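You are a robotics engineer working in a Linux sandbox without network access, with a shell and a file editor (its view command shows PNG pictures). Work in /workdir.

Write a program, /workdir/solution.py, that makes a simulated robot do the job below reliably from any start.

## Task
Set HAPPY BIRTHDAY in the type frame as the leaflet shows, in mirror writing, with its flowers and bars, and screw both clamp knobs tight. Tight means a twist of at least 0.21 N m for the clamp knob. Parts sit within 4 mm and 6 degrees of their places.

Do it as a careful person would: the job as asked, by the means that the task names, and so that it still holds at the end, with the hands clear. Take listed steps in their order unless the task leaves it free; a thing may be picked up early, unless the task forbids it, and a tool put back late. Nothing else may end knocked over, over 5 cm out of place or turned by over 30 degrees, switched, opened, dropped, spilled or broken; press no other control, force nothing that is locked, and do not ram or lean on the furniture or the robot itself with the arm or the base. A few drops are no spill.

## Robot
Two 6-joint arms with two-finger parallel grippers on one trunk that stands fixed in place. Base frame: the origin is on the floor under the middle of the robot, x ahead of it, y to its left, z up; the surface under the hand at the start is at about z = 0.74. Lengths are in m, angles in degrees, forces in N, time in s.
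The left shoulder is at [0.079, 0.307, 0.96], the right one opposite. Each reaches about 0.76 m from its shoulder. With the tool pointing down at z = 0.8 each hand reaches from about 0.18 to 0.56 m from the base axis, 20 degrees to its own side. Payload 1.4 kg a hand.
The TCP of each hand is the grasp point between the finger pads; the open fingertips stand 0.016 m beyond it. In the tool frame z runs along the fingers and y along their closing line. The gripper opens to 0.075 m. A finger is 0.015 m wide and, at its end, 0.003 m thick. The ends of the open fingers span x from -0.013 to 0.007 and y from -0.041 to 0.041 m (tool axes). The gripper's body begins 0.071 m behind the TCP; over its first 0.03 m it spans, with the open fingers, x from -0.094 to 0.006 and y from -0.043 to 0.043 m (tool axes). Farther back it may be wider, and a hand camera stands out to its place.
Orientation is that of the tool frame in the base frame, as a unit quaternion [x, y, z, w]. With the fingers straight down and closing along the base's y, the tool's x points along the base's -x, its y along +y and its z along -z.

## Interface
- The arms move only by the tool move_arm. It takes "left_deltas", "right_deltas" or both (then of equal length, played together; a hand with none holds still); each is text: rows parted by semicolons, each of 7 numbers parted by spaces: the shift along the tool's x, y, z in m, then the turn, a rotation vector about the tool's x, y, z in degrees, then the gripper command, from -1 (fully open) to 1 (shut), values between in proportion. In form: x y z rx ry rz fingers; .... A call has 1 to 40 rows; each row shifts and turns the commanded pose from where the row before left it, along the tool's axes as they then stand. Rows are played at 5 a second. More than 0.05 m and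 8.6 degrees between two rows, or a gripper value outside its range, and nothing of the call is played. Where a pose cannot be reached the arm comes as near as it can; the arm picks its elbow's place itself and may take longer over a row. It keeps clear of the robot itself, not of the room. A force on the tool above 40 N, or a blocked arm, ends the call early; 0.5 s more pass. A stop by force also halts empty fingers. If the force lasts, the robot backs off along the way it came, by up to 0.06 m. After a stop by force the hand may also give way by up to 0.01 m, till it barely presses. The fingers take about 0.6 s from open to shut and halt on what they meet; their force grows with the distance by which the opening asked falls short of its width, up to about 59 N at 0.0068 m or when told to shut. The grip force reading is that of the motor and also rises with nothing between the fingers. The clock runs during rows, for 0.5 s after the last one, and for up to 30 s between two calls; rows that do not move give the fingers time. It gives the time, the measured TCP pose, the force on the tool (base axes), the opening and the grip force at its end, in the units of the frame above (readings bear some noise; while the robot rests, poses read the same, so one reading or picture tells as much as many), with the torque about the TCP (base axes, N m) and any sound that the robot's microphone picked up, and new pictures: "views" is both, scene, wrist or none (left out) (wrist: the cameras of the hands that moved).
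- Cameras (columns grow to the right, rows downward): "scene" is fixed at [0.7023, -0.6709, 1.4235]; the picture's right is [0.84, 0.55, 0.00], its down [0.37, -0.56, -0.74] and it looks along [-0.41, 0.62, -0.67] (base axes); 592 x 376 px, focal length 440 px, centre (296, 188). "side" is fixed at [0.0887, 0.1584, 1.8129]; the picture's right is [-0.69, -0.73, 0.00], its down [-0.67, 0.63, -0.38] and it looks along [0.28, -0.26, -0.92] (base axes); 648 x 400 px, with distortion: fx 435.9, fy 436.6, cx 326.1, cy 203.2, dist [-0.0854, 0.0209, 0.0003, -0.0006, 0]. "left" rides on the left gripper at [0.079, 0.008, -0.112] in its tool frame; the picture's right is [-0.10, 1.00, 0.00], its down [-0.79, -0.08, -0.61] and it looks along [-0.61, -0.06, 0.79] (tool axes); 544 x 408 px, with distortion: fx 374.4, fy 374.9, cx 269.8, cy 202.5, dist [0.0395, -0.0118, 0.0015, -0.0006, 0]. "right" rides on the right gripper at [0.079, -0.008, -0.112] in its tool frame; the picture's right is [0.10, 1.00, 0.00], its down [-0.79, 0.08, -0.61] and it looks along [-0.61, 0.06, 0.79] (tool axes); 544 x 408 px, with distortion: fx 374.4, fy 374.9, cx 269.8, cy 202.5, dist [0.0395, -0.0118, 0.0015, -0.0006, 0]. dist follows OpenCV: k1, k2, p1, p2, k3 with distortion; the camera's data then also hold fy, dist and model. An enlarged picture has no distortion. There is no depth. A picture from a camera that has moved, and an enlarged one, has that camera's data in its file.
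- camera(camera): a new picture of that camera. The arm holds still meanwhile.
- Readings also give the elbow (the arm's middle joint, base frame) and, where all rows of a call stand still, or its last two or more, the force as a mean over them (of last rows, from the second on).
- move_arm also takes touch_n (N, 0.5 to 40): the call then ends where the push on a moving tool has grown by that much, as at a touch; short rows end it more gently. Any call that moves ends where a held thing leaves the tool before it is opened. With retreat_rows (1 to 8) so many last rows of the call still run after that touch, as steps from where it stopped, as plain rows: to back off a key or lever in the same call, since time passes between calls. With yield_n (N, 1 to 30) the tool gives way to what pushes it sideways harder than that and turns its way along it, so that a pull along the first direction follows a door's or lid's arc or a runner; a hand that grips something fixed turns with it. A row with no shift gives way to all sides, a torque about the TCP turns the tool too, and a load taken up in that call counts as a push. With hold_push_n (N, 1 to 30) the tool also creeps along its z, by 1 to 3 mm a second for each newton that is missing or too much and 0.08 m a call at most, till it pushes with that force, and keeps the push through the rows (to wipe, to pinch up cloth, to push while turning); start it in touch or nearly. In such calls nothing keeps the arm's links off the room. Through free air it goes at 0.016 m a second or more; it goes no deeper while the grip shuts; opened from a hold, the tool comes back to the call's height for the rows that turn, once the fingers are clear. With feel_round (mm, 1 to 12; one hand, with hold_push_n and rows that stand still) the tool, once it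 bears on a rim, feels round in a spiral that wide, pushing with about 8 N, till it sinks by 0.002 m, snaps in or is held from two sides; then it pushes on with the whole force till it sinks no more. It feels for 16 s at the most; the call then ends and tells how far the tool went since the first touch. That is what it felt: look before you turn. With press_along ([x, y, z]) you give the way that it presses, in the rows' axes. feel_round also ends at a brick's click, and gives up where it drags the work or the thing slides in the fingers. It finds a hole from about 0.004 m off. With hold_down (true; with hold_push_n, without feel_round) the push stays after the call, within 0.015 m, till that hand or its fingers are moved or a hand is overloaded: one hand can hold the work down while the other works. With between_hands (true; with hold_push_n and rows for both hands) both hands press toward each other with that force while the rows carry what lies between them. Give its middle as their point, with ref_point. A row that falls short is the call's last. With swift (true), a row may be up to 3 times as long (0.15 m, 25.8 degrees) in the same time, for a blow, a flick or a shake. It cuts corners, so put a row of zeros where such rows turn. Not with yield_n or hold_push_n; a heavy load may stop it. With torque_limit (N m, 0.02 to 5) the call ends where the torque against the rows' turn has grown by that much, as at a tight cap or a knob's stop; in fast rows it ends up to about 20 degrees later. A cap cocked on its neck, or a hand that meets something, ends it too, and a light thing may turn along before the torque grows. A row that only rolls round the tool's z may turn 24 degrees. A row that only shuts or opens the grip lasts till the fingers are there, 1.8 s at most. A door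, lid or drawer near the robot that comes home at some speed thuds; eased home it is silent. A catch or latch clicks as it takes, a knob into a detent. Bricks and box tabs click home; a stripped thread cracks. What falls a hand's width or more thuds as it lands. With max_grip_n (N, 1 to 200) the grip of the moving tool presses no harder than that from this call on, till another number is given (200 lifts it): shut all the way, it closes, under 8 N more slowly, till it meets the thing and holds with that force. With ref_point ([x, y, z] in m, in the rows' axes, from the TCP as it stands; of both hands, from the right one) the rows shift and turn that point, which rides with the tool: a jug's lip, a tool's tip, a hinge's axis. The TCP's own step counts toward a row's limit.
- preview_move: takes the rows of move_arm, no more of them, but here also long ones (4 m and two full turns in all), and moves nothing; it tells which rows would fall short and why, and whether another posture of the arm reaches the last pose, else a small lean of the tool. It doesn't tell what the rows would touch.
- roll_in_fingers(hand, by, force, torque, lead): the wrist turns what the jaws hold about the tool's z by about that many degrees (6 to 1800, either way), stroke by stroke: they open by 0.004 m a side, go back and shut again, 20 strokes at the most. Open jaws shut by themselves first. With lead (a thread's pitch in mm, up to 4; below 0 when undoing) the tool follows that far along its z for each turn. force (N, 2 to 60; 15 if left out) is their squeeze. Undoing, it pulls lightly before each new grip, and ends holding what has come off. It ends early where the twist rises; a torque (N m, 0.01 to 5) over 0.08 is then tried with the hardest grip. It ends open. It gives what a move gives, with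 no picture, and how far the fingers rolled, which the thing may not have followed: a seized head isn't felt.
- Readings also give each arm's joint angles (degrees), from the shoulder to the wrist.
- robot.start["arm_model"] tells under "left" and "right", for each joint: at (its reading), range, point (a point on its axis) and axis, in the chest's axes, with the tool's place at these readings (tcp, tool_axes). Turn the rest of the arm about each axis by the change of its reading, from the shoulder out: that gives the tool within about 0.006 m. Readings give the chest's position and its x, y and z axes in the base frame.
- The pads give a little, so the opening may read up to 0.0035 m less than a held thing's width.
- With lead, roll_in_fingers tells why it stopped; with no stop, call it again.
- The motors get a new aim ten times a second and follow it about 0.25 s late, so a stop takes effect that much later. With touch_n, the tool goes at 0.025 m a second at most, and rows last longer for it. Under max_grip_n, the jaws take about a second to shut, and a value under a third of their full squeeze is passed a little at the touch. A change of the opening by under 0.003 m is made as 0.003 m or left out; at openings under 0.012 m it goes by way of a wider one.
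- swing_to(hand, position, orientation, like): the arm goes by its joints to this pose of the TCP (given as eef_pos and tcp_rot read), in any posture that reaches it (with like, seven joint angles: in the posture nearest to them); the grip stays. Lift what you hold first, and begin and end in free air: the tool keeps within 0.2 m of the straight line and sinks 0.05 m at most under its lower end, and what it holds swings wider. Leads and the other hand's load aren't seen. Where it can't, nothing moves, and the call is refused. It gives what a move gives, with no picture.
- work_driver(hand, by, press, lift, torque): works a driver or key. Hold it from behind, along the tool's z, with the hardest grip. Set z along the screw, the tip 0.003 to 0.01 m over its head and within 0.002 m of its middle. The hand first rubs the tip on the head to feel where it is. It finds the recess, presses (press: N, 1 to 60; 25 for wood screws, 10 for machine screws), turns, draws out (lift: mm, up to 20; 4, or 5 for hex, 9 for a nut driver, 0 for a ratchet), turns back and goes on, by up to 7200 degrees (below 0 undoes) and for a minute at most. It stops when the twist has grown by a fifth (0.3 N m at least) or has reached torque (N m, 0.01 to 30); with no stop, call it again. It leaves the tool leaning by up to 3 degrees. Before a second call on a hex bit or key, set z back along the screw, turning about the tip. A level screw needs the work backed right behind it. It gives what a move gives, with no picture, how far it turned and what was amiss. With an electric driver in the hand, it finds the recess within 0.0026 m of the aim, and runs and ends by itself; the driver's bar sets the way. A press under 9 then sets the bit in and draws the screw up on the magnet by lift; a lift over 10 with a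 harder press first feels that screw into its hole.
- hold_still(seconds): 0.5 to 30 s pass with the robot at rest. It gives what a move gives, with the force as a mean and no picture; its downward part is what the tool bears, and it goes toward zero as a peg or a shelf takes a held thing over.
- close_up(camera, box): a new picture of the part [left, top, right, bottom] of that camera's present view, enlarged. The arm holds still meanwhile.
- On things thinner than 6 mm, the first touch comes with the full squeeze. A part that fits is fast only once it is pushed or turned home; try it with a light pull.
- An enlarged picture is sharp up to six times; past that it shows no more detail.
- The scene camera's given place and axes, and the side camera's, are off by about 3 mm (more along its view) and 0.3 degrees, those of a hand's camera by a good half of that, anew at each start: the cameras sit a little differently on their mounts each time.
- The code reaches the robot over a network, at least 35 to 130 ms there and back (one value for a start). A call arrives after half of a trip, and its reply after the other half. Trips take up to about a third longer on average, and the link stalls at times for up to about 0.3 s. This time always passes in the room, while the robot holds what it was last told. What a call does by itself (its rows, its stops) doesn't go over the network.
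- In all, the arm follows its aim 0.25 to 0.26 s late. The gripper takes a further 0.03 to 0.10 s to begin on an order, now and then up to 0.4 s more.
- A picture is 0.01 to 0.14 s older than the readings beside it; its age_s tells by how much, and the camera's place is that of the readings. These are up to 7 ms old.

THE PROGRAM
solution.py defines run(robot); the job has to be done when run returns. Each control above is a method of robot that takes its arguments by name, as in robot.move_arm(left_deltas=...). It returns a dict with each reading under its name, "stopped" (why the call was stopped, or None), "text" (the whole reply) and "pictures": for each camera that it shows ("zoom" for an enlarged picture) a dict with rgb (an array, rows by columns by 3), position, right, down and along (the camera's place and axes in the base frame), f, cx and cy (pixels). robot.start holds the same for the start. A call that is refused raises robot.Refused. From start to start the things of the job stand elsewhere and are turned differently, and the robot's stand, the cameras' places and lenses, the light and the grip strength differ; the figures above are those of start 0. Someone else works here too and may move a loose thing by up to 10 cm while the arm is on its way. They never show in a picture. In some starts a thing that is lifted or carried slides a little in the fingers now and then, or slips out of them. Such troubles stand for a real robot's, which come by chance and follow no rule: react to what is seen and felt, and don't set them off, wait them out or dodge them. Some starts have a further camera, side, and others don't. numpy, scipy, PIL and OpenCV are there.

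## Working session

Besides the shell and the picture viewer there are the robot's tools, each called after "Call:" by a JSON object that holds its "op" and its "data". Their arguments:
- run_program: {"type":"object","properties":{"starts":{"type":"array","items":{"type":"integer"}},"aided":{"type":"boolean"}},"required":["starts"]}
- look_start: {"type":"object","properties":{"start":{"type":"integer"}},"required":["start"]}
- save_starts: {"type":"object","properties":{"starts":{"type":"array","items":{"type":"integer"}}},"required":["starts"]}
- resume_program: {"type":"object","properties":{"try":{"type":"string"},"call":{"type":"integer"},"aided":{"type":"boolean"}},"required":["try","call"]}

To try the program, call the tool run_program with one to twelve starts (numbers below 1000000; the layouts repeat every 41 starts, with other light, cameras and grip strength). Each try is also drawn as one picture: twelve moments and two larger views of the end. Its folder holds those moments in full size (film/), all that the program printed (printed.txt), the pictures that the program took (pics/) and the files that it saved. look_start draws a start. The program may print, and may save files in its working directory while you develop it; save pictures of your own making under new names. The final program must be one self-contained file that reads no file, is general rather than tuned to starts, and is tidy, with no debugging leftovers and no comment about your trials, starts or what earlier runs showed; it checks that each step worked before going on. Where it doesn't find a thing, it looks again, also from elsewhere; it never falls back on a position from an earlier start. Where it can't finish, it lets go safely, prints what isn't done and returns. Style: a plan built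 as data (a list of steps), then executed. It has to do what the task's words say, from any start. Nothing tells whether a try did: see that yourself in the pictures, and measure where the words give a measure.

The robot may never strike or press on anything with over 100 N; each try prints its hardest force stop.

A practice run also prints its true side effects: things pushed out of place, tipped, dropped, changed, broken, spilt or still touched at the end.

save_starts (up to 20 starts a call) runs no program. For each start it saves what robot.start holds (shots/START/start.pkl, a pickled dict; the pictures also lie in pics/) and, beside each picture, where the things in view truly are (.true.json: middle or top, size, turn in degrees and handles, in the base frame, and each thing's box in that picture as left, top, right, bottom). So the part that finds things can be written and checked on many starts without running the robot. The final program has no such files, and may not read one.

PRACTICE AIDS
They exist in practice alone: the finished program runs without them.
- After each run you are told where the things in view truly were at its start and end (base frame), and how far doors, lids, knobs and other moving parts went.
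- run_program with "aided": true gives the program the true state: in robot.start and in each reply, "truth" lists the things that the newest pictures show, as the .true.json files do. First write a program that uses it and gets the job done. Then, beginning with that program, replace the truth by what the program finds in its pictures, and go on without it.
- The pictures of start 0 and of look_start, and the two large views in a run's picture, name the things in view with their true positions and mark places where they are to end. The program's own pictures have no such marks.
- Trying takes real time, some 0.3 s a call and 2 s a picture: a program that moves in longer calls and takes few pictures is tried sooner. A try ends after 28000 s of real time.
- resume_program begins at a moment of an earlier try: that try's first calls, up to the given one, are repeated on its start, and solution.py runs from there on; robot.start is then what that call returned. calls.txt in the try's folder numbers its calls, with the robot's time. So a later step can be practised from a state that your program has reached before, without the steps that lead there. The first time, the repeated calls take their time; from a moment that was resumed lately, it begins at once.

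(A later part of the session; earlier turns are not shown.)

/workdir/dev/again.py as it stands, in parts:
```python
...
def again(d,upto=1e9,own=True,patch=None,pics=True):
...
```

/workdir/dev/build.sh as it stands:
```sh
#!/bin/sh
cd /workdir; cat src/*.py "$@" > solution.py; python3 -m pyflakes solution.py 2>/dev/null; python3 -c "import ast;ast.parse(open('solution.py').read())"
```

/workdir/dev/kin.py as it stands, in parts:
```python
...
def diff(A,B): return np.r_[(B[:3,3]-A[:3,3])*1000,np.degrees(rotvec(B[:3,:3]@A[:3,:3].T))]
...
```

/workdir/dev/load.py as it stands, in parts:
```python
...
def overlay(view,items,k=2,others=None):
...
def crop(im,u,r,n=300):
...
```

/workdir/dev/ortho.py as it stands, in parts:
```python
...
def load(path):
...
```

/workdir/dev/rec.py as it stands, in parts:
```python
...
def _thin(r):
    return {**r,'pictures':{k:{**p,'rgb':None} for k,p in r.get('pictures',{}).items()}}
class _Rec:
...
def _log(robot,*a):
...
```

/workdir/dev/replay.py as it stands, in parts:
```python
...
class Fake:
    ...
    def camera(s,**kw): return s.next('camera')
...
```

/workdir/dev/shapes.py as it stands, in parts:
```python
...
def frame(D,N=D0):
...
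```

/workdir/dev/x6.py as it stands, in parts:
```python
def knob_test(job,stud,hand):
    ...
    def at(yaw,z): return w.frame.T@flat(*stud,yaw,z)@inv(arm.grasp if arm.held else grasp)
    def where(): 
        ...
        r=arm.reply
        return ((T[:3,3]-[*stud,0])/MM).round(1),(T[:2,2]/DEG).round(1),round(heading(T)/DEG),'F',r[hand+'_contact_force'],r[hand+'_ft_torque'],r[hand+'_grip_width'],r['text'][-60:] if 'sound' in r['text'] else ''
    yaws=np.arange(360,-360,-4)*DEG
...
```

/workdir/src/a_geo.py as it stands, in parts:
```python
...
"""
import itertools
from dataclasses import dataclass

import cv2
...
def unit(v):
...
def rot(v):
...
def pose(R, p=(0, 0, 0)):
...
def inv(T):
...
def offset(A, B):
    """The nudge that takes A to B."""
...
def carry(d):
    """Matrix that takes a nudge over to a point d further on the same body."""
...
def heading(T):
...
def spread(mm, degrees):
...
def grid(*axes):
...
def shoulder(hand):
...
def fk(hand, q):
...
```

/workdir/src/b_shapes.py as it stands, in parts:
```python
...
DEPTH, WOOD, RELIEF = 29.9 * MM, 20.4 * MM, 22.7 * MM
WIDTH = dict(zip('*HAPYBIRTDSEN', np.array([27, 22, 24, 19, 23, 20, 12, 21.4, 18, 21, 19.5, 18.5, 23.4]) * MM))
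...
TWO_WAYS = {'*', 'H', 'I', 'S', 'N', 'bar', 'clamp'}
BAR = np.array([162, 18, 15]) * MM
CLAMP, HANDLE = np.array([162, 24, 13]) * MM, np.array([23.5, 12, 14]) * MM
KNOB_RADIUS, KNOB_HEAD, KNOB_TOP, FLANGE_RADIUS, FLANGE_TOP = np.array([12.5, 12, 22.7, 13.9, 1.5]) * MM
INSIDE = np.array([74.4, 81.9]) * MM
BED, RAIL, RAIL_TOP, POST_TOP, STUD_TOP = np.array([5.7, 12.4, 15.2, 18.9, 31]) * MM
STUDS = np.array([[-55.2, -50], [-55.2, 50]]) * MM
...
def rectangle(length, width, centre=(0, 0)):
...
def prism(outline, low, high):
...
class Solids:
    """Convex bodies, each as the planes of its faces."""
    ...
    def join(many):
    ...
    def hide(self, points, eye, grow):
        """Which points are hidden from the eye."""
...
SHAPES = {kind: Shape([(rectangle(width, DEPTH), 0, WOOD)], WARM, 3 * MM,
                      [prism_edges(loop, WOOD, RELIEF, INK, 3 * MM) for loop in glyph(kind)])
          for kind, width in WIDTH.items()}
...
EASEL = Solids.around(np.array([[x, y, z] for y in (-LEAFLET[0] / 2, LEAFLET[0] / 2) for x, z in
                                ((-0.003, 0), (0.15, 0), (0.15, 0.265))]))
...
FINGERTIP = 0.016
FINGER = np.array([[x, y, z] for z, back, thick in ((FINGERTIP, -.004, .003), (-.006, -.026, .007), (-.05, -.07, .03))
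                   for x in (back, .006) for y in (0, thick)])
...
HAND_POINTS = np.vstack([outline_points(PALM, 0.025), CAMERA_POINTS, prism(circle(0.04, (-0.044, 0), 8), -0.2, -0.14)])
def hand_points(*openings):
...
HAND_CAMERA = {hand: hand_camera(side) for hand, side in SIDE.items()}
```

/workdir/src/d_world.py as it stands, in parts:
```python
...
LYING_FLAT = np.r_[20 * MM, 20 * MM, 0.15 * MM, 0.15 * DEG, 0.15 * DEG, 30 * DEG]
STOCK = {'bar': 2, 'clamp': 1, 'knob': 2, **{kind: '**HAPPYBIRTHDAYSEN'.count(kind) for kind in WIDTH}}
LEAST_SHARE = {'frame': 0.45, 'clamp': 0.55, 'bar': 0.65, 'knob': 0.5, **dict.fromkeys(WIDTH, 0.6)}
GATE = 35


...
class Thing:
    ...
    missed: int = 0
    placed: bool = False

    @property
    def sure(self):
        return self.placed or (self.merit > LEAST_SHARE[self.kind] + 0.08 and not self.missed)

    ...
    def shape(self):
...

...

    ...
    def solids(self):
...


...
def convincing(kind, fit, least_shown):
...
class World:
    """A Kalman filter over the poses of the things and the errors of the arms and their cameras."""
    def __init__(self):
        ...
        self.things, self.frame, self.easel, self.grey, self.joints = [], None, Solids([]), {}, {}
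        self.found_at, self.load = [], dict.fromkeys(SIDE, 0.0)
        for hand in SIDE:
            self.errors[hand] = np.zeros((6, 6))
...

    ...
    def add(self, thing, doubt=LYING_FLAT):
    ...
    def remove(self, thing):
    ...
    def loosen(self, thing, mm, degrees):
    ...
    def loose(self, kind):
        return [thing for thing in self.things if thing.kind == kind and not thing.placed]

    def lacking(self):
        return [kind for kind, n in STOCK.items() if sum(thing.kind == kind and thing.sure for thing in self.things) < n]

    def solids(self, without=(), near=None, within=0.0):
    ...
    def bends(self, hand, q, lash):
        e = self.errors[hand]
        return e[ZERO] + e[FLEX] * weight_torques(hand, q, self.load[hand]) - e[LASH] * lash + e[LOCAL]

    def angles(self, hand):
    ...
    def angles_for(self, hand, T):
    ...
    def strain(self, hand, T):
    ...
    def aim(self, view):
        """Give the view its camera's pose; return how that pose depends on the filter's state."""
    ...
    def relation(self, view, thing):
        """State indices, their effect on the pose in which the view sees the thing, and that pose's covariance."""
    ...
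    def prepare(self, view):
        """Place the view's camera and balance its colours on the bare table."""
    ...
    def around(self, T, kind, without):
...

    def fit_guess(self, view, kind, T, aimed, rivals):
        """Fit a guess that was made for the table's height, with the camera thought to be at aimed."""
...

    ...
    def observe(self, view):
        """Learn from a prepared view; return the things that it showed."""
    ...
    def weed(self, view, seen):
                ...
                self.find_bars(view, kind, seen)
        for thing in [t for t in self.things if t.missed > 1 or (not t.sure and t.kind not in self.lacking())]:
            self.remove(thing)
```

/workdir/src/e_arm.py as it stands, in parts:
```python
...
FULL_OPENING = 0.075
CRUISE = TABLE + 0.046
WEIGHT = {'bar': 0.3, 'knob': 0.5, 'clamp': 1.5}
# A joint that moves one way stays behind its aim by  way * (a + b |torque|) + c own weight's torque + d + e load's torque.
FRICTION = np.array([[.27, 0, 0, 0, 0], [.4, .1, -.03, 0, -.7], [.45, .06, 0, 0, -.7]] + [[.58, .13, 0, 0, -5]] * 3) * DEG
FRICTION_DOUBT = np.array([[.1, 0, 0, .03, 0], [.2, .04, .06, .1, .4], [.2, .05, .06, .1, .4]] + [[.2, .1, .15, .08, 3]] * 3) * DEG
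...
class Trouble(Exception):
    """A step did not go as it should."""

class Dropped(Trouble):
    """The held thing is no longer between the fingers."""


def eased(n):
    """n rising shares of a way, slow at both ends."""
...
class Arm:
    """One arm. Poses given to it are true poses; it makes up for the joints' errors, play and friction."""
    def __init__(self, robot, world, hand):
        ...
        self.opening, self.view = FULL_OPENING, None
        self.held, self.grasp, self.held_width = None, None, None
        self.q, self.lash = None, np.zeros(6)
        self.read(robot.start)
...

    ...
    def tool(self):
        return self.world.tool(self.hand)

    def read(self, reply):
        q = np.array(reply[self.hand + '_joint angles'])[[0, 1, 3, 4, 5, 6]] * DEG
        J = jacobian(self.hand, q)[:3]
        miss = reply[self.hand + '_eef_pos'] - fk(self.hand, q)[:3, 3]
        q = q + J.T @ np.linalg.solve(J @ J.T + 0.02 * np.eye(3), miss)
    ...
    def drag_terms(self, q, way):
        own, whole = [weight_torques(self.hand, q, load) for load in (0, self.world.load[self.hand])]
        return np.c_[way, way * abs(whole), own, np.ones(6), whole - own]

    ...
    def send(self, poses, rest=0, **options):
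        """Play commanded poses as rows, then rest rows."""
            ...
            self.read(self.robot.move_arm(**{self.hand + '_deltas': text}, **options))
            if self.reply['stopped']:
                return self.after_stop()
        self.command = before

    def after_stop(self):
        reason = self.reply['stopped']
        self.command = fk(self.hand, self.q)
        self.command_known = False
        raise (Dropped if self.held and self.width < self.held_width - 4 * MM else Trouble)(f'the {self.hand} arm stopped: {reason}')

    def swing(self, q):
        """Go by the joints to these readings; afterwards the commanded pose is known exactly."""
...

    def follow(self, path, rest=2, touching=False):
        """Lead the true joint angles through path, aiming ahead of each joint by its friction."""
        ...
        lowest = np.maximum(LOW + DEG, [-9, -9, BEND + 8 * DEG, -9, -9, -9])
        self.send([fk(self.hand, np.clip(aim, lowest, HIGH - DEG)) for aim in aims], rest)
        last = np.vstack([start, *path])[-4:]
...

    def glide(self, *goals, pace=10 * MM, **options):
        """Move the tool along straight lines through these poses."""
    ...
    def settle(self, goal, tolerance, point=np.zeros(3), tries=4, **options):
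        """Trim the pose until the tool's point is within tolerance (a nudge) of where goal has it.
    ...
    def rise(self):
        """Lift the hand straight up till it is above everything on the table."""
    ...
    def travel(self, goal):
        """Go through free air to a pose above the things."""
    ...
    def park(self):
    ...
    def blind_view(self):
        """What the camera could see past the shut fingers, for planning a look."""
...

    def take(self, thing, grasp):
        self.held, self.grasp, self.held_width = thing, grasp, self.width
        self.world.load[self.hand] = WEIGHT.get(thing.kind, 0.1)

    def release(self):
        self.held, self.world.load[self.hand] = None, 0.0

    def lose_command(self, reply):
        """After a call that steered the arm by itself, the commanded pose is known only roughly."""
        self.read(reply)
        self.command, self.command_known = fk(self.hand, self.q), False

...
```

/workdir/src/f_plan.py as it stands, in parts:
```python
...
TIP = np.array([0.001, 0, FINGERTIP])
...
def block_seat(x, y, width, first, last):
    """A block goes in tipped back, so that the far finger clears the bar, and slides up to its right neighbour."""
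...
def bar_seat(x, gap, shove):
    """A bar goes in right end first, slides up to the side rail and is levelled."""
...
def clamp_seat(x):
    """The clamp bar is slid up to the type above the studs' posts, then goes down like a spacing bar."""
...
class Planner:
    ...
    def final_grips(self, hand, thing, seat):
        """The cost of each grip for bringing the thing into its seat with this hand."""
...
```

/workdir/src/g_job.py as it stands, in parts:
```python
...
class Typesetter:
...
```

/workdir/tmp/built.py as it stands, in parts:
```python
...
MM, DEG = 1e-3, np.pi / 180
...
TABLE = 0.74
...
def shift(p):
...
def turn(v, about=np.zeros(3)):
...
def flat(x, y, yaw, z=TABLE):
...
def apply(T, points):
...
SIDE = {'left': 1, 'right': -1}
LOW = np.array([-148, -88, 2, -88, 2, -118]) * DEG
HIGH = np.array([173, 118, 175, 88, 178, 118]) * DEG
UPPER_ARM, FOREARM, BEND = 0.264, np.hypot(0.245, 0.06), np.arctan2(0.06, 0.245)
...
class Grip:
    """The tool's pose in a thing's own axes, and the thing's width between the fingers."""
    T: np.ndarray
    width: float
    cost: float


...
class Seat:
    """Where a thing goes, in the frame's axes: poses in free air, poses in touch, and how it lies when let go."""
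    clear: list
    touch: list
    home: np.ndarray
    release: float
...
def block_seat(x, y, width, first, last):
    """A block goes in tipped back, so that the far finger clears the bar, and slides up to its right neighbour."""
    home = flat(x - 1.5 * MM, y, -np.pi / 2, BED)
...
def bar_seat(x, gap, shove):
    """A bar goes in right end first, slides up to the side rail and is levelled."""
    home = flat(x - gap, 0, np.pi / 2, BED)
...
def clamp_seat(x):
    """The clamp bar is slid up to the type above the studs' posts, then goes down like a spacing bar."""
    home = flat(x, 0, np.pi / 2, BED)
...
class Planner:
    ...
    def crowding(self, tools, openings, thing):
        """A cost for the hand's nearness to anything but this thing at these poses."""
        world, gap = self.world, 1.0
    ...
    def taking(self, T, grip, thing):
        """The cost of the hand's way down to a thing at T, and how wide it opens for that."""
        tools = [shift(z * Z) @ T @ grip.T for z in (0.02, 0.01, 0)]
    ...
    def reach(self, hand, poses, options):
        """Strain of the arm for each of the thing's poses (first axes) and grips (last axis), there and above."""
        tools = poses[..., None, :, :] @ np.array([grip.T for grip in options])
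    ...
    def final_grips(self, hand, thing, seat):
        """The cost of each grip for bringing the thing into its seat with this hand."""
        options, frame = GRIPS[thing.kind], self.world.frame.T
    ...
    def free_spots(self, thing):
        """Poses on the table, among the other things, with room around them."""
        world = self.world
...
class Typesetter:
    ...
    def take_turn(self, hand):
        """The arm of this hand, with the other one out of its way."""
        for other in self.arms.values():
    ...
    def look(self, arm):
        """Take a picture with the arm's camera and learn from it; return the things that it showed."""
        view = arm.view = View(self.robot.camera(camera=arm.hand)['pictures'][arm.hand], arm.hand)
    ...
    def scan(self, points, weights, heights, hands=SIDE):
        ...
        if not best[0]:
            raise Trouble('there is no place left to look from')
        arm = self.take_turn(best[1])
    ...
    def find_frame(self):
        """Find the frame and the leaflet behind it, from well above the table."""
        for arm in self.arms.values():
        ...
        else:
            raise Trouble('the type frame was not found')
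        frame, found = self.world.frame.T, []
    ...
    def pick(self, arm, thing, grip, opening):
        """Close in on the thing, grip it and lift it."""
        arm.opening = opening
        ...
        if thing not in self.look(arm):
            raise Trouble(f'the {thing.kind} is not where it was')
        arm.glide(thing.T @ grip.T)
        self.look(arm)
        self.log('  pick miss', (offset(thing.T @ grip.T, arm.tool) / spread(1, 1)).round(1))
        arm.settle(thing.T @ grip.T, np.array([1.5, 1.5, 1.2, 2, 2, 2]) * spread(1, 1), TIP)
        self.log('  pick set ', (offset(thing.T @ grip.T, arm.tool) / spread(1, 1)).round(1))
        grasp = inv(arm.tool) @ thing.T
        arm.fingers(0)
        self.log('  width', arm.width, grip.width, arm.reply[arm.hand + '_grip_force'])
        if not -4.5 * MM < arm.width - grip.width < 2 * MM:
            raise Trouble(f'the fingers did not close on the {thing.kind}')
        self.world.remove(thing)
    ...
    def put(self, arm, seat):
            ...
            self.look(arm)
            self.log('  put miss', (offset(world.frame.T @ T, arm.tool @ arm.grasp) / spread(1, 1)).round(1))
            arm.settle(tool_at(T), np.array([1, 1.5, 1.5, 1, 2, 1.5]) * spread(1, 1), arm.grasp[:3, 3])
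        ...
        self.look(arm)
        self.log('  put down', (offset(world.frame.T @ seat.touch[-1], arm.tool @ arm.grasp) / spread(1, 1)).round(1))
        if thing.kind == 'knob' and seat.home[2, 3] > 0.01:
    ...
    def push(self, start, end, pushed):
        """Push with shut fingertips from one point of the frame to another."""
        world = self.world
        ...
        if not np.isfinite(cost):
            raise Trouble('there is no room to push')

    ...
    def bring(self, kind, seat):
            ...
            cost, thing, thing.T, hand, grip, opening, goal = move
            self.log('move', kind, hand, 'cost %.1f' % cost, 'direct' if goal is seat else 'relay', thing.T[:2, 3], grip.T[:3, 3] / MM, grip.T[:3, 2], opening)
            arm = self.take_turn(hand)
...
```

View /workdir/tmp/a.png

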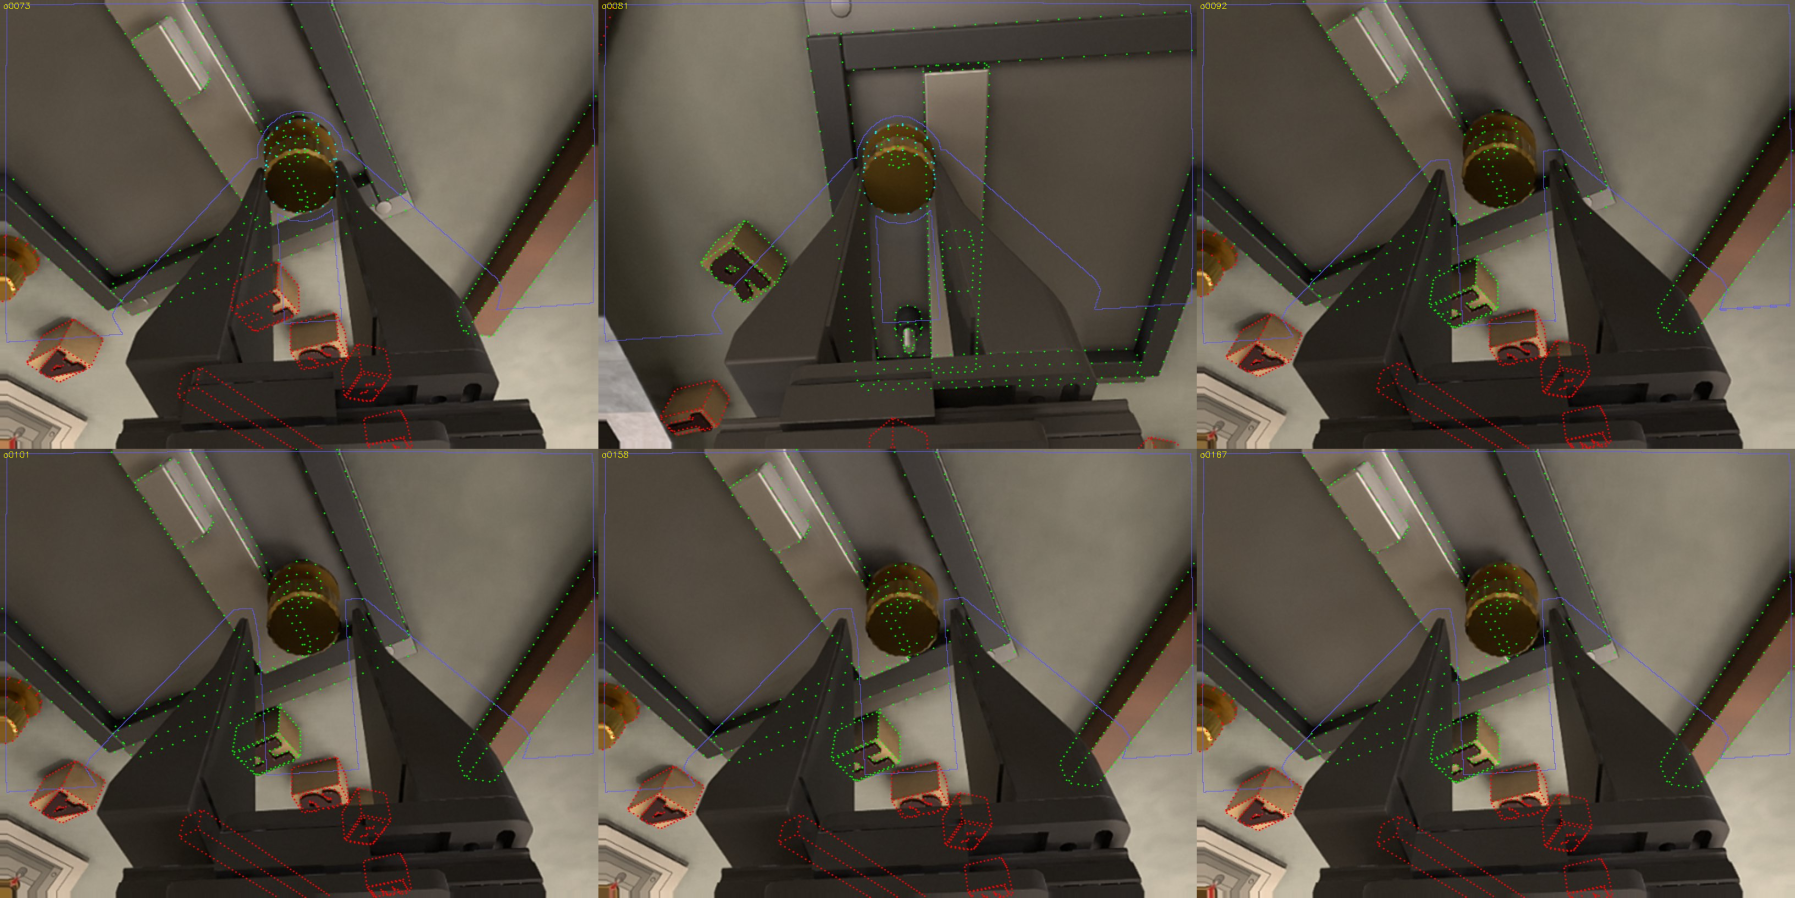

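```bash
cd /workdir; cat > tmp/k2.py <<'E'
import sys;sys.path.insert(0,'dev')
from again import *
import numpy as np
views={}
def patch(S):
    lk=S.Typesetter.look
    def look(self,arm,*a,**k):
        seen=lk(self,arm,*a,**k)
        import copy
        views[self.robot.n]=(arm.view,[(t.kind,t.T.copy()) for t in self.world.things],arm.tool,arm.grasp,self.world.frame and self.world.frame.T.copy())
        return seen
    S.Typesetter.look=look
S,job=again('runs/015_start0',patch=patch,pics=False)
import pickle
out={}
for n,(v,th,tool,g,fr) in views.items():
    out[n]=dict(v=v.__dict__,things=th,tool=tool,grasp=g,frame=fr)
pickle.dump(out,open('tmp/views15.pkl','wb'));print(list(out))
E
time python3 tmp/k2.py; cat dev/load.py
```

```text
21 s
[6, 8, 10, 12, 14, 16, 19, 21, 24, 26, 29, 31, 33, 37, 39, 41, 44, 47, 50, 53, 55, 61, 63, 65, 68, 71, 73, 75, 77, 79, 81, 83, 85, 87, 92, 101, 110, 119, 128, 138, 149, 158, 167]
import sys,glob,os,pickle,time
sys.path.insert(0,'/workdir/dev');sys.path.insert(0,'/workdir/tmp')
from mont import mont
_src=''.join(open(f).read() for f in sorted(glob.glob('/workdir/src/*.py')))
open('/workdir/tmp/built.py','w').write(_src)
from built import *
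import built
np.set_printoptions(precision=3,suppress=True,linewidth=200)
def overlay(view,items,k=2,others=None):
    im=cv2.resize(view.rgb,None,fx=k,fy=k,interpolation=cv2.INTER_CUBIC)
    for shape,T,col in items:
        e=seen_edges(view,shape,T,others or Solids([]))
        if len(e[0]):
            for p in view.pixels(apply(T,e[0])): cv2.circle(im,tuple(int(x) for x in ((p+.5)*k-.5)*16),12,col,-1,cv2.LINE_AA,4)
    return im
def crop(im,u,r,n=300):
    k=n/2/r;return cv2.warpAffine(im,np.array([[k,0,n/2-k*u[0]],[0,k,n/2-k*u[1]]]),(n,n),flags=cv2.INTER_AREA)
real	0m22.277s
user	0m27.698s
sys	0m1.778s
```

```bash
cd /workdir; cat > tmp/k3.py <<'E'
import sys;sys.path.insert(0,'dev')
from load import *
D=pickle.load(open('tmp/views15.pkl','rb'))
tiles=[]
for n,d in D.items():
    v=View.__new__(View);v.__dict__=d['v']
    items=[T for k,T in d['things'] if k=='knob']
    if n in(92,167): items=[d['frame']@flat(*STUDS[1],0,.0265 if n==92 else .0222)]
    for T in items:
        m=apply(T,np.array([[0,0,.012]]))
        if v.shows(m)[0] and v.detail(m)[0]>.7:
            k=6;u=(v.pixels(m)[0]+.5)*k-.5;r=v.f*.024/np.linalg.norm(m-v.eye)*k
            im=overlay(v,[(SHAPES['knob'],T,(0,255,0))],k)
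            im=(255*(im/255.)**.6).astype(np.uint8)
            t=crop(im,u,r,400);cv2.putText(t,str(n),(5,20),0,.6,(0,0,255),2);tiles.append(t)
tiles=tiles[-12:]
while len(tiles)%4: tiles.append(tiles[0]*0)
cv2.imwrite('tmp/a.png',np.vstack([np.hstack(tiles[i:i+4]) for i in range(0,len(tiles),4)])[...,::-1])
E
python3 tmp/k3.py
```

```text
(no output)
```

View /workdir/tmp/a.png

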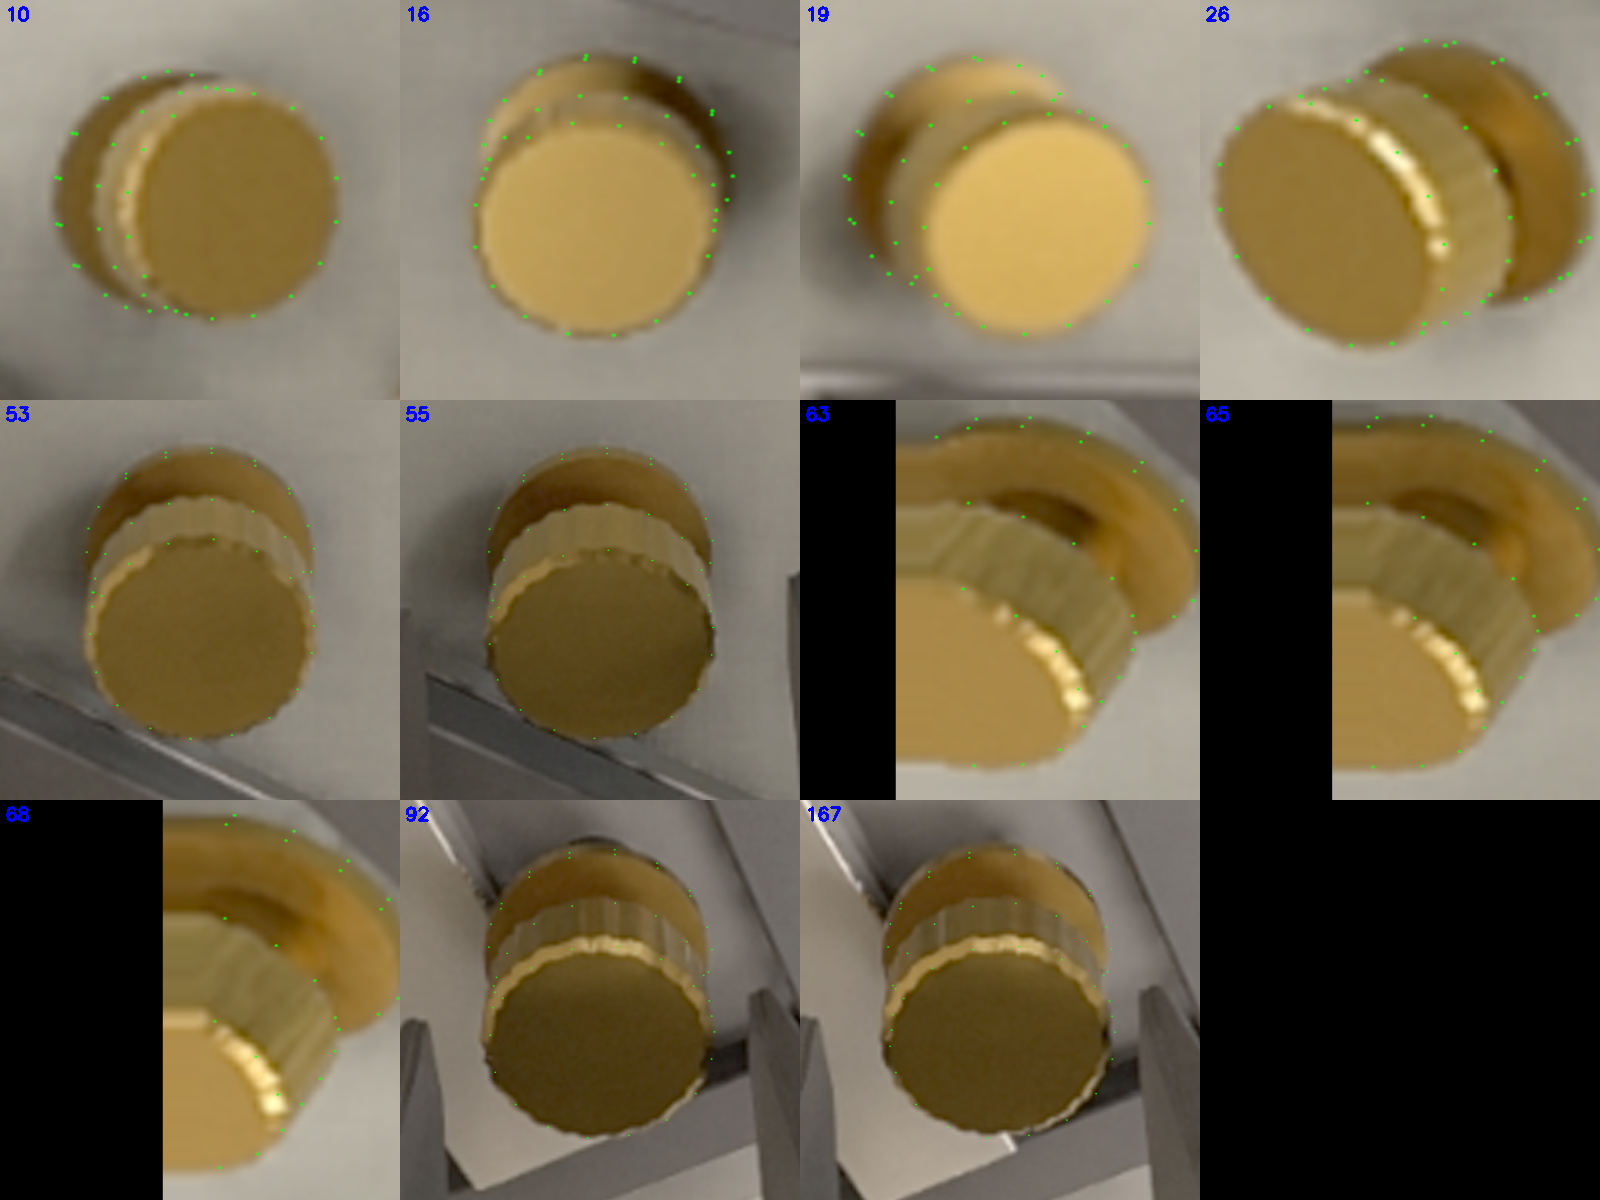

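```bash
cd /workdir; cat tmp/truth.py; cat > tmp/r1.py <<'E'
import sys;sys.path.insert(0,'dev')
from load import *
import json
for s in range(20):
    d={}
    for f in glob.glob(f'shots/{s}/pics/*.true.json'):
        j=json.load(open(f));j=j if isinstance(j,list) else j.get('things',j)
        for t in j: d[(t['name'],tuple(t['middle']))]=t
    rs=sorted([(round(min(np.hypot(p[0]-.06,p[1]-y) for y in(.3,-.3)),3),n.split()[1 if 'letter' in n else 0],p[0],p[1]) for n,p in d],reverse=True)
    print(s,len(d),[r for r in rs if r[0]>.64],'near',[(r[1],r[2],r[3]) for r in rs if r[2]<.2])
E
python3 tmp/r1.py
```

```text
import json, glob, numpy as np
def truth(d):
    T={}
    for f in glob.glob(d+'/pics/000_*.true.json'):
        for t in json.load(open(f))['things']:
            T[(t['name'],tuple(t['centre']))]=t
    return list(T.values())
if __name__=='__main__':
    import collections, cv2
    A=collections.defaultdict(list)
    im=np.full((700,1300,3),255,np.uint8)
    def px(x,y): return (int(650-y*1000), int(700-x*1000))
    for i in range(20):
        T=truth(f'shots/{i}')
        print(i,len(T), end='; ')
        for t in T:
            A[t['name']].append(t)
            x,y,_=t['centre']
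            cv2.putText(im,t['name'].split()[1][0].upper() if 'letter' in t['name'] else t['name'][0]+t['name'][-1],px(x,y),0,0.45,(0,0,255) if 'letter' in t['name'] else (255,0,0),1)
    for v in np.arange(0,0.71,0.1): cv2.line(im,px(v,-.65),px(v,.65),(200,200,200)); 
    for v in np.arange(-.6,0.61,0.1): cv2.line(im,px(0,v),px(.7,v),(200,200,200))
    cv2.imwrite('tmp/dist.png',im)
    print()
    for k,v in A.items():
        c=np.array([t['centre'] for t in v])
        print(k,len(v),set(tuple(t['size']) for t in v),c.min(0),c.max(0),set(tuple(t['foot_top_z']) for t in v), set(kk for t in v for kk in t)-{'name','centre','size','yaw','tilt','foot_top_z','box'})
    for k in A:
        if 'block' not in k and 'spacing' not in k:
            for t in A[k][:25]: print(t)Traceback (most recent call last):
  File "/workdir/tmp/r1.py", line 8, in <module>
    for t in j: d[(t['name'],tuple(t['middle']))]=t
                                   ~^^^^^^^^^^
KeyError: 'middle'
```

```bash
cd /workdir; cat > tmp/r2.py <<'E'
import sys;sys.path.insert(0,'dev')
from load import *
# farthest TIP radius as a function of the closing line's tilt and body clearance
pts=hand_points(.04);nb=len(HAND_POINTS)
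res=[]
for pitch in range(20,85,3):
  for sw in range(-40,41,10):
    for roll in range(0,121,6):
        R=(downward(np.zeros(3),0,pitch*DEG)@turn(sw*DEG*X)@turn(roll*DEG*Z))@shift(-TIP)
        tilt=np.degrees(np.arcsin(abs(R[2,1])))
        rs=np.arange(.55,.8,.003)
        Ts=np.array([shift([.06+r,.3,TABLE+.013])@R for r in rs])
        q=ik('left',Ts)
        ok=(np.minimum(q-LOW,HIGH-q).min(1)>3*DEG)&(q[:,2]-BEND>12*DEG)
        if ok.any():
            P=apply(Ts[0],pts)[:,2]-TABLE
            res.append((rs[ok].max(),tilt,P[:nb].min(),P[nb:].min(),pitch,sw,roll,np.degrees(np.arctan2(R[1,1],R[0,1]))))
res=np.array(res)
for clr in (.008,.018,.032):
  for tl in (3,10,16,22,30,40):
    m=res[(res[:,1]<=tl)&(res[:,2]>clr)&(res[:,3]>0)]
    if len(m): print(clr,tl,m[m[:,0].argmax()].round(3))
E
python3 tmp/r2.py
```

```text
0.008 3 [ 0.7    0.     0.015  0.009 50.     0.     0.    90.   ]
0.008 10 [ 0.7    0.     0.015  0.009 50.     0.     0.    90.   ]
0.008 16 [ 0.703 12.099  0.012  0.004 50.    10.    24.    66.942]
0.008 22 [ 0.712 18.956  0.008  0.002 53.     0.    24.    75.   ]
0.008 30 [ 0.715 22.636  0.009  0.001 53.    10.    36.    59.68 ]
0.008 40 [ 0.715 22.636  0.009  0.001 53.    10.    36.    59.68 ]
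0.018 3 [ 0.688  0.     0.023  0.009 47.     0.     0.    90.   ]
0.018 10 [ 0.688  0.     0.023  0.009 47.     0.     0.    90.   ]
0.018 16 [ 0.694 15.255  0.021  0.003 47.    10.    30.    62.131]
0.018 22 [ 0.697 19.516  0.023  0.002 47.    10.    36.    57.703]
0.018 30 [ 0.703 22.521  0.019  0.001 50.     0.    30.    69.639]
0.018 40 [ 0.703 22.521  0.019  0.001 50.     0.    30.    69.639]
0.032 3 [ 0.667  0.     0.038  0.01  41.     0.     0.    90.   ]
0.032 10 [ 0.67   8.46   0.035  0.006 41.    10.    24.    65.445]
0.032 16 [ 0.67  15.477  0.04   0.004 41.     0.    24.    71.427]
0.032 22 [ 0.688 21.838  0.033  0.001 44.    10.    42.    52.04 ]
0.032 30 [ 0.691 25.636  0.036  0.    44.    10.    48.    46.963]
0.032 40 [ 0.691 25.636  0.036  0.    44.    10.    48.    46.963]
```

```bash
cd /workdir; cat > tmp/r1.py <<'E'
import sys;sys.path.insert(0,'tmp')
import numpy as np
from truth import truth
for s in range(20):
    d=[(t['name'],t['centre'],t['yaw']) for t in truth(f'shots/{s}')]
    rs=sorted([(round(float(min(np.hypot(p[0]-.06,p[1]-y) for y in(.3,-.3))),3),n.split()[1 if 'letter' in n else 0],p[0],p[1]) for n,p,_ in d],reverse=True)
    print(s,len(d),[r for r in rs if r[0]>.62],'near',[(r[1],r[2],r[3]) for r in rs if r[2]<.2])
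E
python3 tmp/r1.py
```

```text
0 16 [] near [('t', 0.173, -0.117)]
1 16 [] near []
2 16 [] near []
3 16 [] near []
4 16 [(0.707, 'y', 0.706, -0.012), (0.688, 'r', 0.708, 0.068)] near []
5 16 [] near []
6 16 [] near []
7 16 [] near []
8 16 [] near []
9 16 [] near []
10 16 [(0.718, 'r', 0.719, -0.014)] near []
11 16 [] near []
12 16 [(0.649, 'a', 0.709, 0.298)] near []
13 16 [] near []
14 16 [] near []
15 16 [] near []
16 16 [] near []
17 16 [(0.631, 'd', 0.656, -0.093), (0.625, 'r', 0.659, 0.121)] near []
18 16 [(0.645, 'a', 0.703, 0.352)] near []
19 16 [(0.687, 'flower', 0.747, -0.296)] near []
```

```bash
cd /workdir; cat > tmp/r3.py <<'E'
import sys;sys.path.insert(0,'dev')
from load import *
def seq(s=0):
    x=INSIDE[0];out=[]
    for row in ('*HAPPY*','BIRTHDAY'):
        d=s if row[0]=='*' else 0
        out.append(('bar',bar_seat(x-BAR[1]/2-s,2*MM,9*MM)))
        x-=BAR[1];y=-INSIDE[1]
        for k,c in enumerate(row):
            out.append((c,block_seat(x-DEPTH/2-d,y+WIDTH[c]/2,WIDTH[c],k==0,k==len(row)-1)));y+=WIDTH[c]
        x-=DEPTH
    out.append(('clamp',clamp_seat(x-CLAMP[1]/2)))
    return out
for fx,fy,s in [(.36,0,0),(.36,.06,0),(.45,0,0),(.51,0,0),(.55,0,0),(.575,0,0),(.575,0,.04),(.6,0,.04)]:
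    w=World();w.frame=w.add(Thing('frame',flat(fx,fy,0),placed=True));w.easel=EASEL.at(flat(fx+.21,fy,0));P=Planner(w)
    line=''
    for k,seat in seq(s):
        t=Thing(k,np.eye(4))
        c=[P.final_grips(h,t,seat) for h in SIDE]
        line+=' %s %.0f/%.0f'%(k,min(99,c[0].min()),min(99,c[1].min()))
        t.T=w.frame.T@seat.home;t.placed=True;w.add(t)
        if k=='bar' and len(w.things)>3:
            for t in w.things[1:]: t.T=shift(s*X)@t.T
    print(fx,fy,s,line)
E
python3 tmp/r3.py; grep -h "easel\|frame" runs/010*/printed.txt runs/010*/out.txt 2>/dev/null | head
```

```text
0.36 0 0  bar 0/0 * 0/0 H 0/0 A 0/0 P 0/0 P 0/0 Y 0/0 * 0/0 bar 13/13 B 0/0 I 0/0 R 0/0 T 0/0 H 0/0 D 0/0 A 0/0 Y 0/0 clamp 0/0
0.36 0.06 0  bar 0/0 * 0/0 H 0/0 A 0/0 P 0/0 P 0/0 Y 0/0 * 0/0 bar 13/13 B 0/0 I 0/0 R 0/0 T 0/0 H 0/0 D 0/0 A 0/0 Y 0/0 clamp 0/0
0.45 0 0  bar 1/1 * 1/0 H 0/0 A 0/0 P 0/0 P 0/0 Y 0/0 * 0/1 bar 15/14 B 0/0 I 0/0 R 0/0 T 0/0 H 0/0 D 0/0 A 0/0 Y 0/0 clamp 0/0
0.51 0 0  bar 5/4 * 2/0 H 1/0 A 1/1 P 1/1 P 0/1 Y 0/1 * 0/2 bar 23/18 B 1/0 I 1/0 R 0/0 T 0/0 H 0/0 D 0/0 A 0/0 Y 0/2 clamp 1/1
0.55 0 0  bar 12/9 * 5/1 H 3/1 A 2/2 P 2/2 P 2/3 Y 1/3 * 1/5 bar 99/99 B 3/0 I 1/1 R 1/0 T 1/1 H 0/1 D 0/1 A 0/1 Y 0/4 clamp 1/1
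0.575 0 0  bar 99/17 * 12/2 H 7/3 A 5/3 P 4/5 P 3/6 Y 3/8 * 2/99 bar 99/99 B 5/0 I 2/1 R 2/1 T 1/1 H 1/1 D 1/1 A 0/2 Y 0/5 clamp 2/1
0.575 0 0.04  bar 6/4 * 3/1 H 2/1 A 2/1 P 1/2 P 1/2 Y 1/2 * 0/3 bar 99/23 B 5/0 I 2/1 R 2/1 T 1/1 H 1/1 D 1/1 A 0/2 Y 0/5 clamp 2/1
0.6 0 0.04  bar 13/8 * 7/1 H 4/2 A 3/2 P 2/3 P 2/4 Y 2/5 * 1/7 bar 99/99 B 8/1 I 4/2 R 3/1 T 2/2 H 2/2 D 2/3 A 1/4 Y 1/8 clamp 4/2
```

```bash
cd /workdir; cp -r src tmp/src_v1; python3 - <<'E'
def sub(p,a,b,n=1):
    s=open(p).read();assert a in s,(p,a);open(p,'w').write(s.replace(a,b) if n==0 else s.replace(a,b,n))
w='src/d_world.py'
sub(w,"""STOCK = {'bar': 2, 'clamp': 1, 'knob': 2, **{kind: '**HAPPYBIRTHDAYSEN'.count(kind) for kind in WIDTH}}
""","""ROWS = ('*HAPPY*', 'BIRTHDAY')
STOCK = Counter(''.join(ROWS), bar=2, clamp=1, knob=2)
""")
sub(w,"""    placed: bool = False

    @property
    def sure""","""    placed: bool = False
    place: np.ndarray = None

    @property
    def sure""")
sub(w,"""        self.found_at, self.load = [], dict.fromkeys(SIDE, 0.0)
""","""        self.found_at, self.held = [], dict.fromkeys(SIDE)
""")
sub(w,"""        return [thing for thing in self.things if thing.kind == kind and not thing.placed]

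    def lacking(self):
        return [kind for kind, n in STOCK.items() if sum(thing.kind == kind and thing.sure for thing in self.things) < n]
""","""        return [thing for thing in self.things if thing.kind == kind and thing.sure and not thing.placed]

    def lacking(self):
        return STOCK - Counter(thing.kind for thing in [*self.things, *self.held.values()] if thing and thing.sure)

    def in_frame(self, T):
        return inv(self.frame.T) @ T

    def load(self, hand):
        return WEIGHT.get(self.held[hand].kind, 0.1) if self.held[hand] else 0.0
""")
sub(w,"self.load[hand]","self.load(hand)",0)
sub(w,"GATE = 35\n","WEIGHT = {'bar': 0.3, 'knob': 0.5, 'clamp': 1.5}\nGATE = 35\n")
sub(w,"""(not t.sure and t.kind not in self.lacking())]""","""(not t.sure and STOCK[t.kind] and not self.lacking()[t.kind])]""")
sub(w,"""    def fit_guess(self""","""    def fit_freely(self, view, thing):
        \"\"\"The pose in which the view shows a thing if it need not lie flat; None if it is not there.\"\"\"
        tilt = min(10 * DEG, 4 * MM / thing.shape.radius)
        doubt = self.relation(view, thing)[2] + np.diag(np.r_[2 * MM, 2 * MM, 4 * MM, tilt, tilt, tilt / 2] ** 2)
        fit = fit_edges(view, thing.shape, thing.T, doubt, 8 * MM, self.around(thing.T, thing.kind, [thing]))
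        return fit.T if convincing(thing.kind, fit, 0.3) else None

    def fit_guess(self""")
sub('src/a_geo.py',"import itertools\n","import itertools\nfrom collections import Counter\n")
a='src/e_arm.py'
sub(a,"WEIGHT = {'bar': 0.3, 'knob': 0.5, 'clamp': 1.5}\n","")
sub(a,"self.world.load[self.hand])]","self.world.load(self.hand))]")
sub(a,"""        self.held, self.grasp, self.held_width = None, None, None
""","""        self.grasp, self.held_width, self.command_known = None, None, False
""")
sub(a,"""        return self.world.tool(self.hand)
""","""        return self.world.tool(self.hand)

    @property
    def held(self):
        return self.world.held[self.hand]
""")
sub(a,"""            if self.reply['stopped']:
                return self.after_stop()
        self.command = before

    def after_stop(self):
        reason = self.reply['stopped']
        self.command = fk(self.hand, self.q)
        self.command_known = False
        raise (Dropped if self.held and self.width < self.held_width - 4 * MM else Trouble)(f'the {self.hand} arm stopped: {reason}')
""","""            if self.reply['stopped']:
                break
        self.command, reason = before, self.reply['stopped']
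        if reason:
            self.command, self.command_known = fk(self.hand, self.q), False
        if self.held and not self.opening and (self.width < self.held_width / 2 or 'left the tool' in (reason or '')):
            raise Trouble(f'the {self.held.kind} slipped from the fingers')
        if reason and 'torque_limit' not in options:
            raise Trouble(f'the {self.hand} arm was {reason}')
""")
sub(a,'''class Dropped(Trouble):
    """The held thing is no longer between the fingers."""


''','')
sub(a,"def follow(self, path, rest=2, touching=False):","def follow(self, path, rest=2, touching=False, **options):")
sub(a,"for aim in aims], rest)","for aim in aims], rest, **options)")
s=open(a).read();i=s.index("    def take(self, thing, grasp):")
s=s[:i]+'''    def take(self, thing, grasp):
        self.world.held[self.hand], self.grasp, self.held_width = thing, grasp, self.width

    def fingers(self, opening, **options):
        self.opening = float(np.clip(opening, 0, FULL_OPENING))
        if opening:
            self.world.held[self.hand] = None
        self.send([], rest=1, **options)


'''
s=s.replace("if self.held and not self.opening and (","if self.held and (")
open(a,'w').write(s)
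E
cat > src/f_plan.py <<'E'
# ---------------------------------------------------------------- choosing a grip and a way in

TIP = np.array([0.001, 0, FINGERTIP])
FINGER_BODY = Solids.around(FINGER[:8], FINGER[4:])
RELAY_COST, SWITCH_COST = 7, 1


@dataclass
class Grip:
    """The tool's pose in a thing's own axes, and the thing's width between the fingers.

    A rough grip may turn the thing, and only serves to take it to a better place on the table.
    """
    T: np.ndarray
    width: float
    cost: float
    rough: bool = False


@dataclass
class Seat:
    """Where a thing goes, in the frame's axes: poses in free air, poses in touch, and how it lies when let go.

    The fingers open by release each, and then shove it that far toward the far rail.
    """
    clear: list
    touch: list
    home: np.ndarray
    release: float
    axis: np.ndarray = None
    shove: float = 0.0
    stud: bool = False


@dataclass
class Move:
    cost: float
    thing: Thing
    T: np.ndarray
    hand: str
    grip: Grip
    seat: Seat
    opening: float = None


def gripping_faces(kind):
    """For each way to close on an upright thing: the turn, the width, places along it (mm) and the fingertips' height."""
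    if kind == 'knob':
        return [(yaw * DEG, 2 * KNOB_RADIUS, [0], KNOB_HEAD + 2 * MM) for yaw in range(0, 180, 15)]
    if kind == 'clamp':
        return [(0, HANDLE[1], [0], CLAMP[2] + 6 * MM), (np.pi / 2, HANDLE[0], [0], CLAMP[2] + 5 * MM)]
    if kind == 'bar':
        return [(0, BAR[1], [0, -20, 20, -40, 40], 7 * MM)]
    return [(0, DEPTH, [0, -2, -4], WOOD - 9.5 * MM), (np.pi / 2, WIDTH[kind], [0], WOOD - 11 * MM)]


def exact_grips(kind):
    slide = 20 if kind == 'bar' else 3
    return [Grip(downward([x * MM, 0, z], yaw + back, lean * DEG) @ shift(-TIP), width, ((lean - 12) / 25) ** 2 + (x / slide) ** 2 / 2)
            for yaw, width, places, z in gripping_faces(kind) for x, back, lean in itertools.product(places, (0, np.pi), range(-10, 45, 10))]


def rough_grips(kind):
    options, faces = [], [(yaw, width, places, z, 0) for yaw, width, places, z in gripping_faces(kind)]
    if kind in WIDTH:
        faces += [(s * np.arctan2(WIDTH[kind], DEPTH), np.hypot(WIDTH[kind], DEPTH), [0], WOOD - 9 * MM, 2) for s in (-1, 1)]
        faces += [(0, DEPTH, [0], WOOD - 4.5 * MM, 3)]
    for yaw, width, places, z, cost in faces:
        skews = [0] if kind == 'knob' else [0, -8, 8] if cost else [0, -10, 10, -20, 20]
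        for x, back, skewed, tilt, lean in itertools.product(places[:5 if kind == 'bar' else 1], (0, 180), skews, (0, -12, 12), range(-35, 55, 7)):
            T = flat(x * MM, 0, yaw + (back + skewed) * DEG, z) @ turn(tilt * DEG * X) @ downward(np.zeros(3), 0, lean * DEG) @ shift(-TIP)
            options.append(Grip(T, width + 0.2 * MM * (abs(skewed) + abs(tilt)),
                                cost + (skewed / 12) ** 2 + (tilt / 9) ** 2 + (lean / 40) ** 2 + abs(x) / 30, True))
    return options


GRIPS = {kind: exact_grips(kind) for kind in STOCK}


def block_seat(x, y, gap, height, shove):
    """A block goes in tipped back, so that the far finger clears the bar, and slides up to its right neighbour."""
    home = flat(x - 1.5 * MM, y, -np.pi / 2, BED)
    tipped = turn(-20 * DEG * Y, home[:3, 3] - DEPTH / 2 * X) @ home
    clear, touch = [(0, gap, 24 * MM), (0, gap, height)], [(0, -3 * MM, height), (0, -2.5 * MM, -MM)]
    return Seat(*[[shift(p) @ tipped for p in points] for points in (clear, touch)], shift(1.5 * MM * X) @ home, 7 * MM, X, shove)


def bar_seat(x, gap, shove):
    """A bar goes in right end first, slides up to the side rail and is levelled."""
    home = flat(x - gap, 0, np.pi / 2, BED)
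    corner = home[:3, 3] - [BAR[1] / 2, INSIDE[1] - 1 * MM, 0]
    clear, touch = [(0, 5, 24, 5), (0, 5, 3, 5)], [(0, -4, 2, 5), (0, -3.5, -1, 0)]
    return Seat(*[[shift(np.array(p[:3]) * MM) @ turn(p[3] * DEG * X, corner) @ turn(-15 * DEG * Y, corner) @ home for p in points]
                  for points in (clear, touch)], shift(gap * bool(shove) * X) @ home, 3.5 * MM, X, shove)


def clamp_seat(x):
    """The clamp bar is slid up to the type above the studs' posts, then goes down like a spacing bar."""
    home = flat(x, 0, np.pi / 2, BED)
    corner = home[:3, 3] - [0, INSIDE[1] - 1 * MM, 0]
    back = (STUDS[0, 0] + 2.3 * MM - x + CLAMP[1] / 2) / 2 / MM
    clear = [(back, 5, 26, 5), (back, 5, 13.5, 5)]
    touch = [(4, 5, 13.5, 5), (2.5, 5, -0.5, 5), (2, -5, 0, 5), (2, -4.5, -2, 0)]
    return Seat(*[[shift(np.array(p[:3]) * MM) @ turn(p[3] * DEG * X, corner) @ home for p in points] for points in (clear, touch)],
                home, 3 * MM)


def knob_seat(stud, yaw=0.0):
    """A knob is brought over its stud and pressed lightly onto it."""
    top = flat(*stud, yaw, STUD_TOP)
    return Seat([shift(z * MM * Z) @ top for z in (10, 3)], [shift(-8 * MM * Z) @ top], shift(-3 * MM * Z) @ top, 6 * MM, stud=True)


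def table_seat(home):
    return Seat([shift(10 * MM * Z) @ home], [shift(-1.5 * MM * Z) @ home], home, 6 * MM)


class Planner:
    def __init__(self, world):
        self.world = world

    def crowding(self, tools, openings, thing):
        """A cost for the hand's nearness to anything but this thing at these poses."""
        world, gap = self.world, 1.0
        centre = tools[-1][:3, 3]
        room = world.solids([thing], centre, 0.2)
        corners = np.vstack([apply(t.T, t.shape.corners) for t in world.things if t is not thing])
        corners = corners[np.linalg.norm(corners - centre, axis=1) < 0.08]
        for T, opening in itertools.product(tools, openings):
            points = apply(T, hand_points(opening))
            body = points[:len(HAND_POINTS)]
            local = apply(inv(T), corners)
            local[:, 1] = abs(local[:, 1]) - opening / 2
            gap = min(gap, room.gap(points).min(), points[:, 2].min() - TABLE, body[:, 2].min() - TABLE - 0.008,
                      room.gap(body).min() - 0.005, FINGER_BODY.gap(local).min(initial=1))
        return np.inf if gap < -2 * MM else (max(0, 3.5 * MM - gap) / (1.5 * MM)) ** 2

    def taking(self, T, grip, thing):
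        """The cost of the hand's way down to a thing at T, and how wide it opens for that."""
        tools = [shift(z * Z) @ T @ grip.T for z in (0.02, 0.01, 0)]
        options = []
        for spare, cost in ((0.018, 0), (0.011, 2), (0.007, 6)):
            if not options or min(options)[0] > cost:
                options.append((self.crowding(tools, [grip.width + spare], thing) + cost, grip.width + spare))
        return min(options)

    def putting(self, seat, grip, thing):
        frame = self.world.frame.T
        last = seat.touch[-1]
        rest = pose(last[:3, :3], last[:3, 3] + (seat.home[:3, 3] - last[:3, 3]) * [0, 1, 0] + MM * Z)
        return max(self.crowding([frame @ T @ grip.T for T in seat.clear], [grip.width], thing),
                   self.crowding([frame @ rest @ grip.T], [grip.width, grip.width + 2 * seat.release], thing))

    def reach(self, hand, poses, options):
        """Strain of the arm for each of the thing's poses (first axes) and grips (last axis), there and above."""
        tools = poses[..., None, :, :] @ np.array([grip.T for grip in options])
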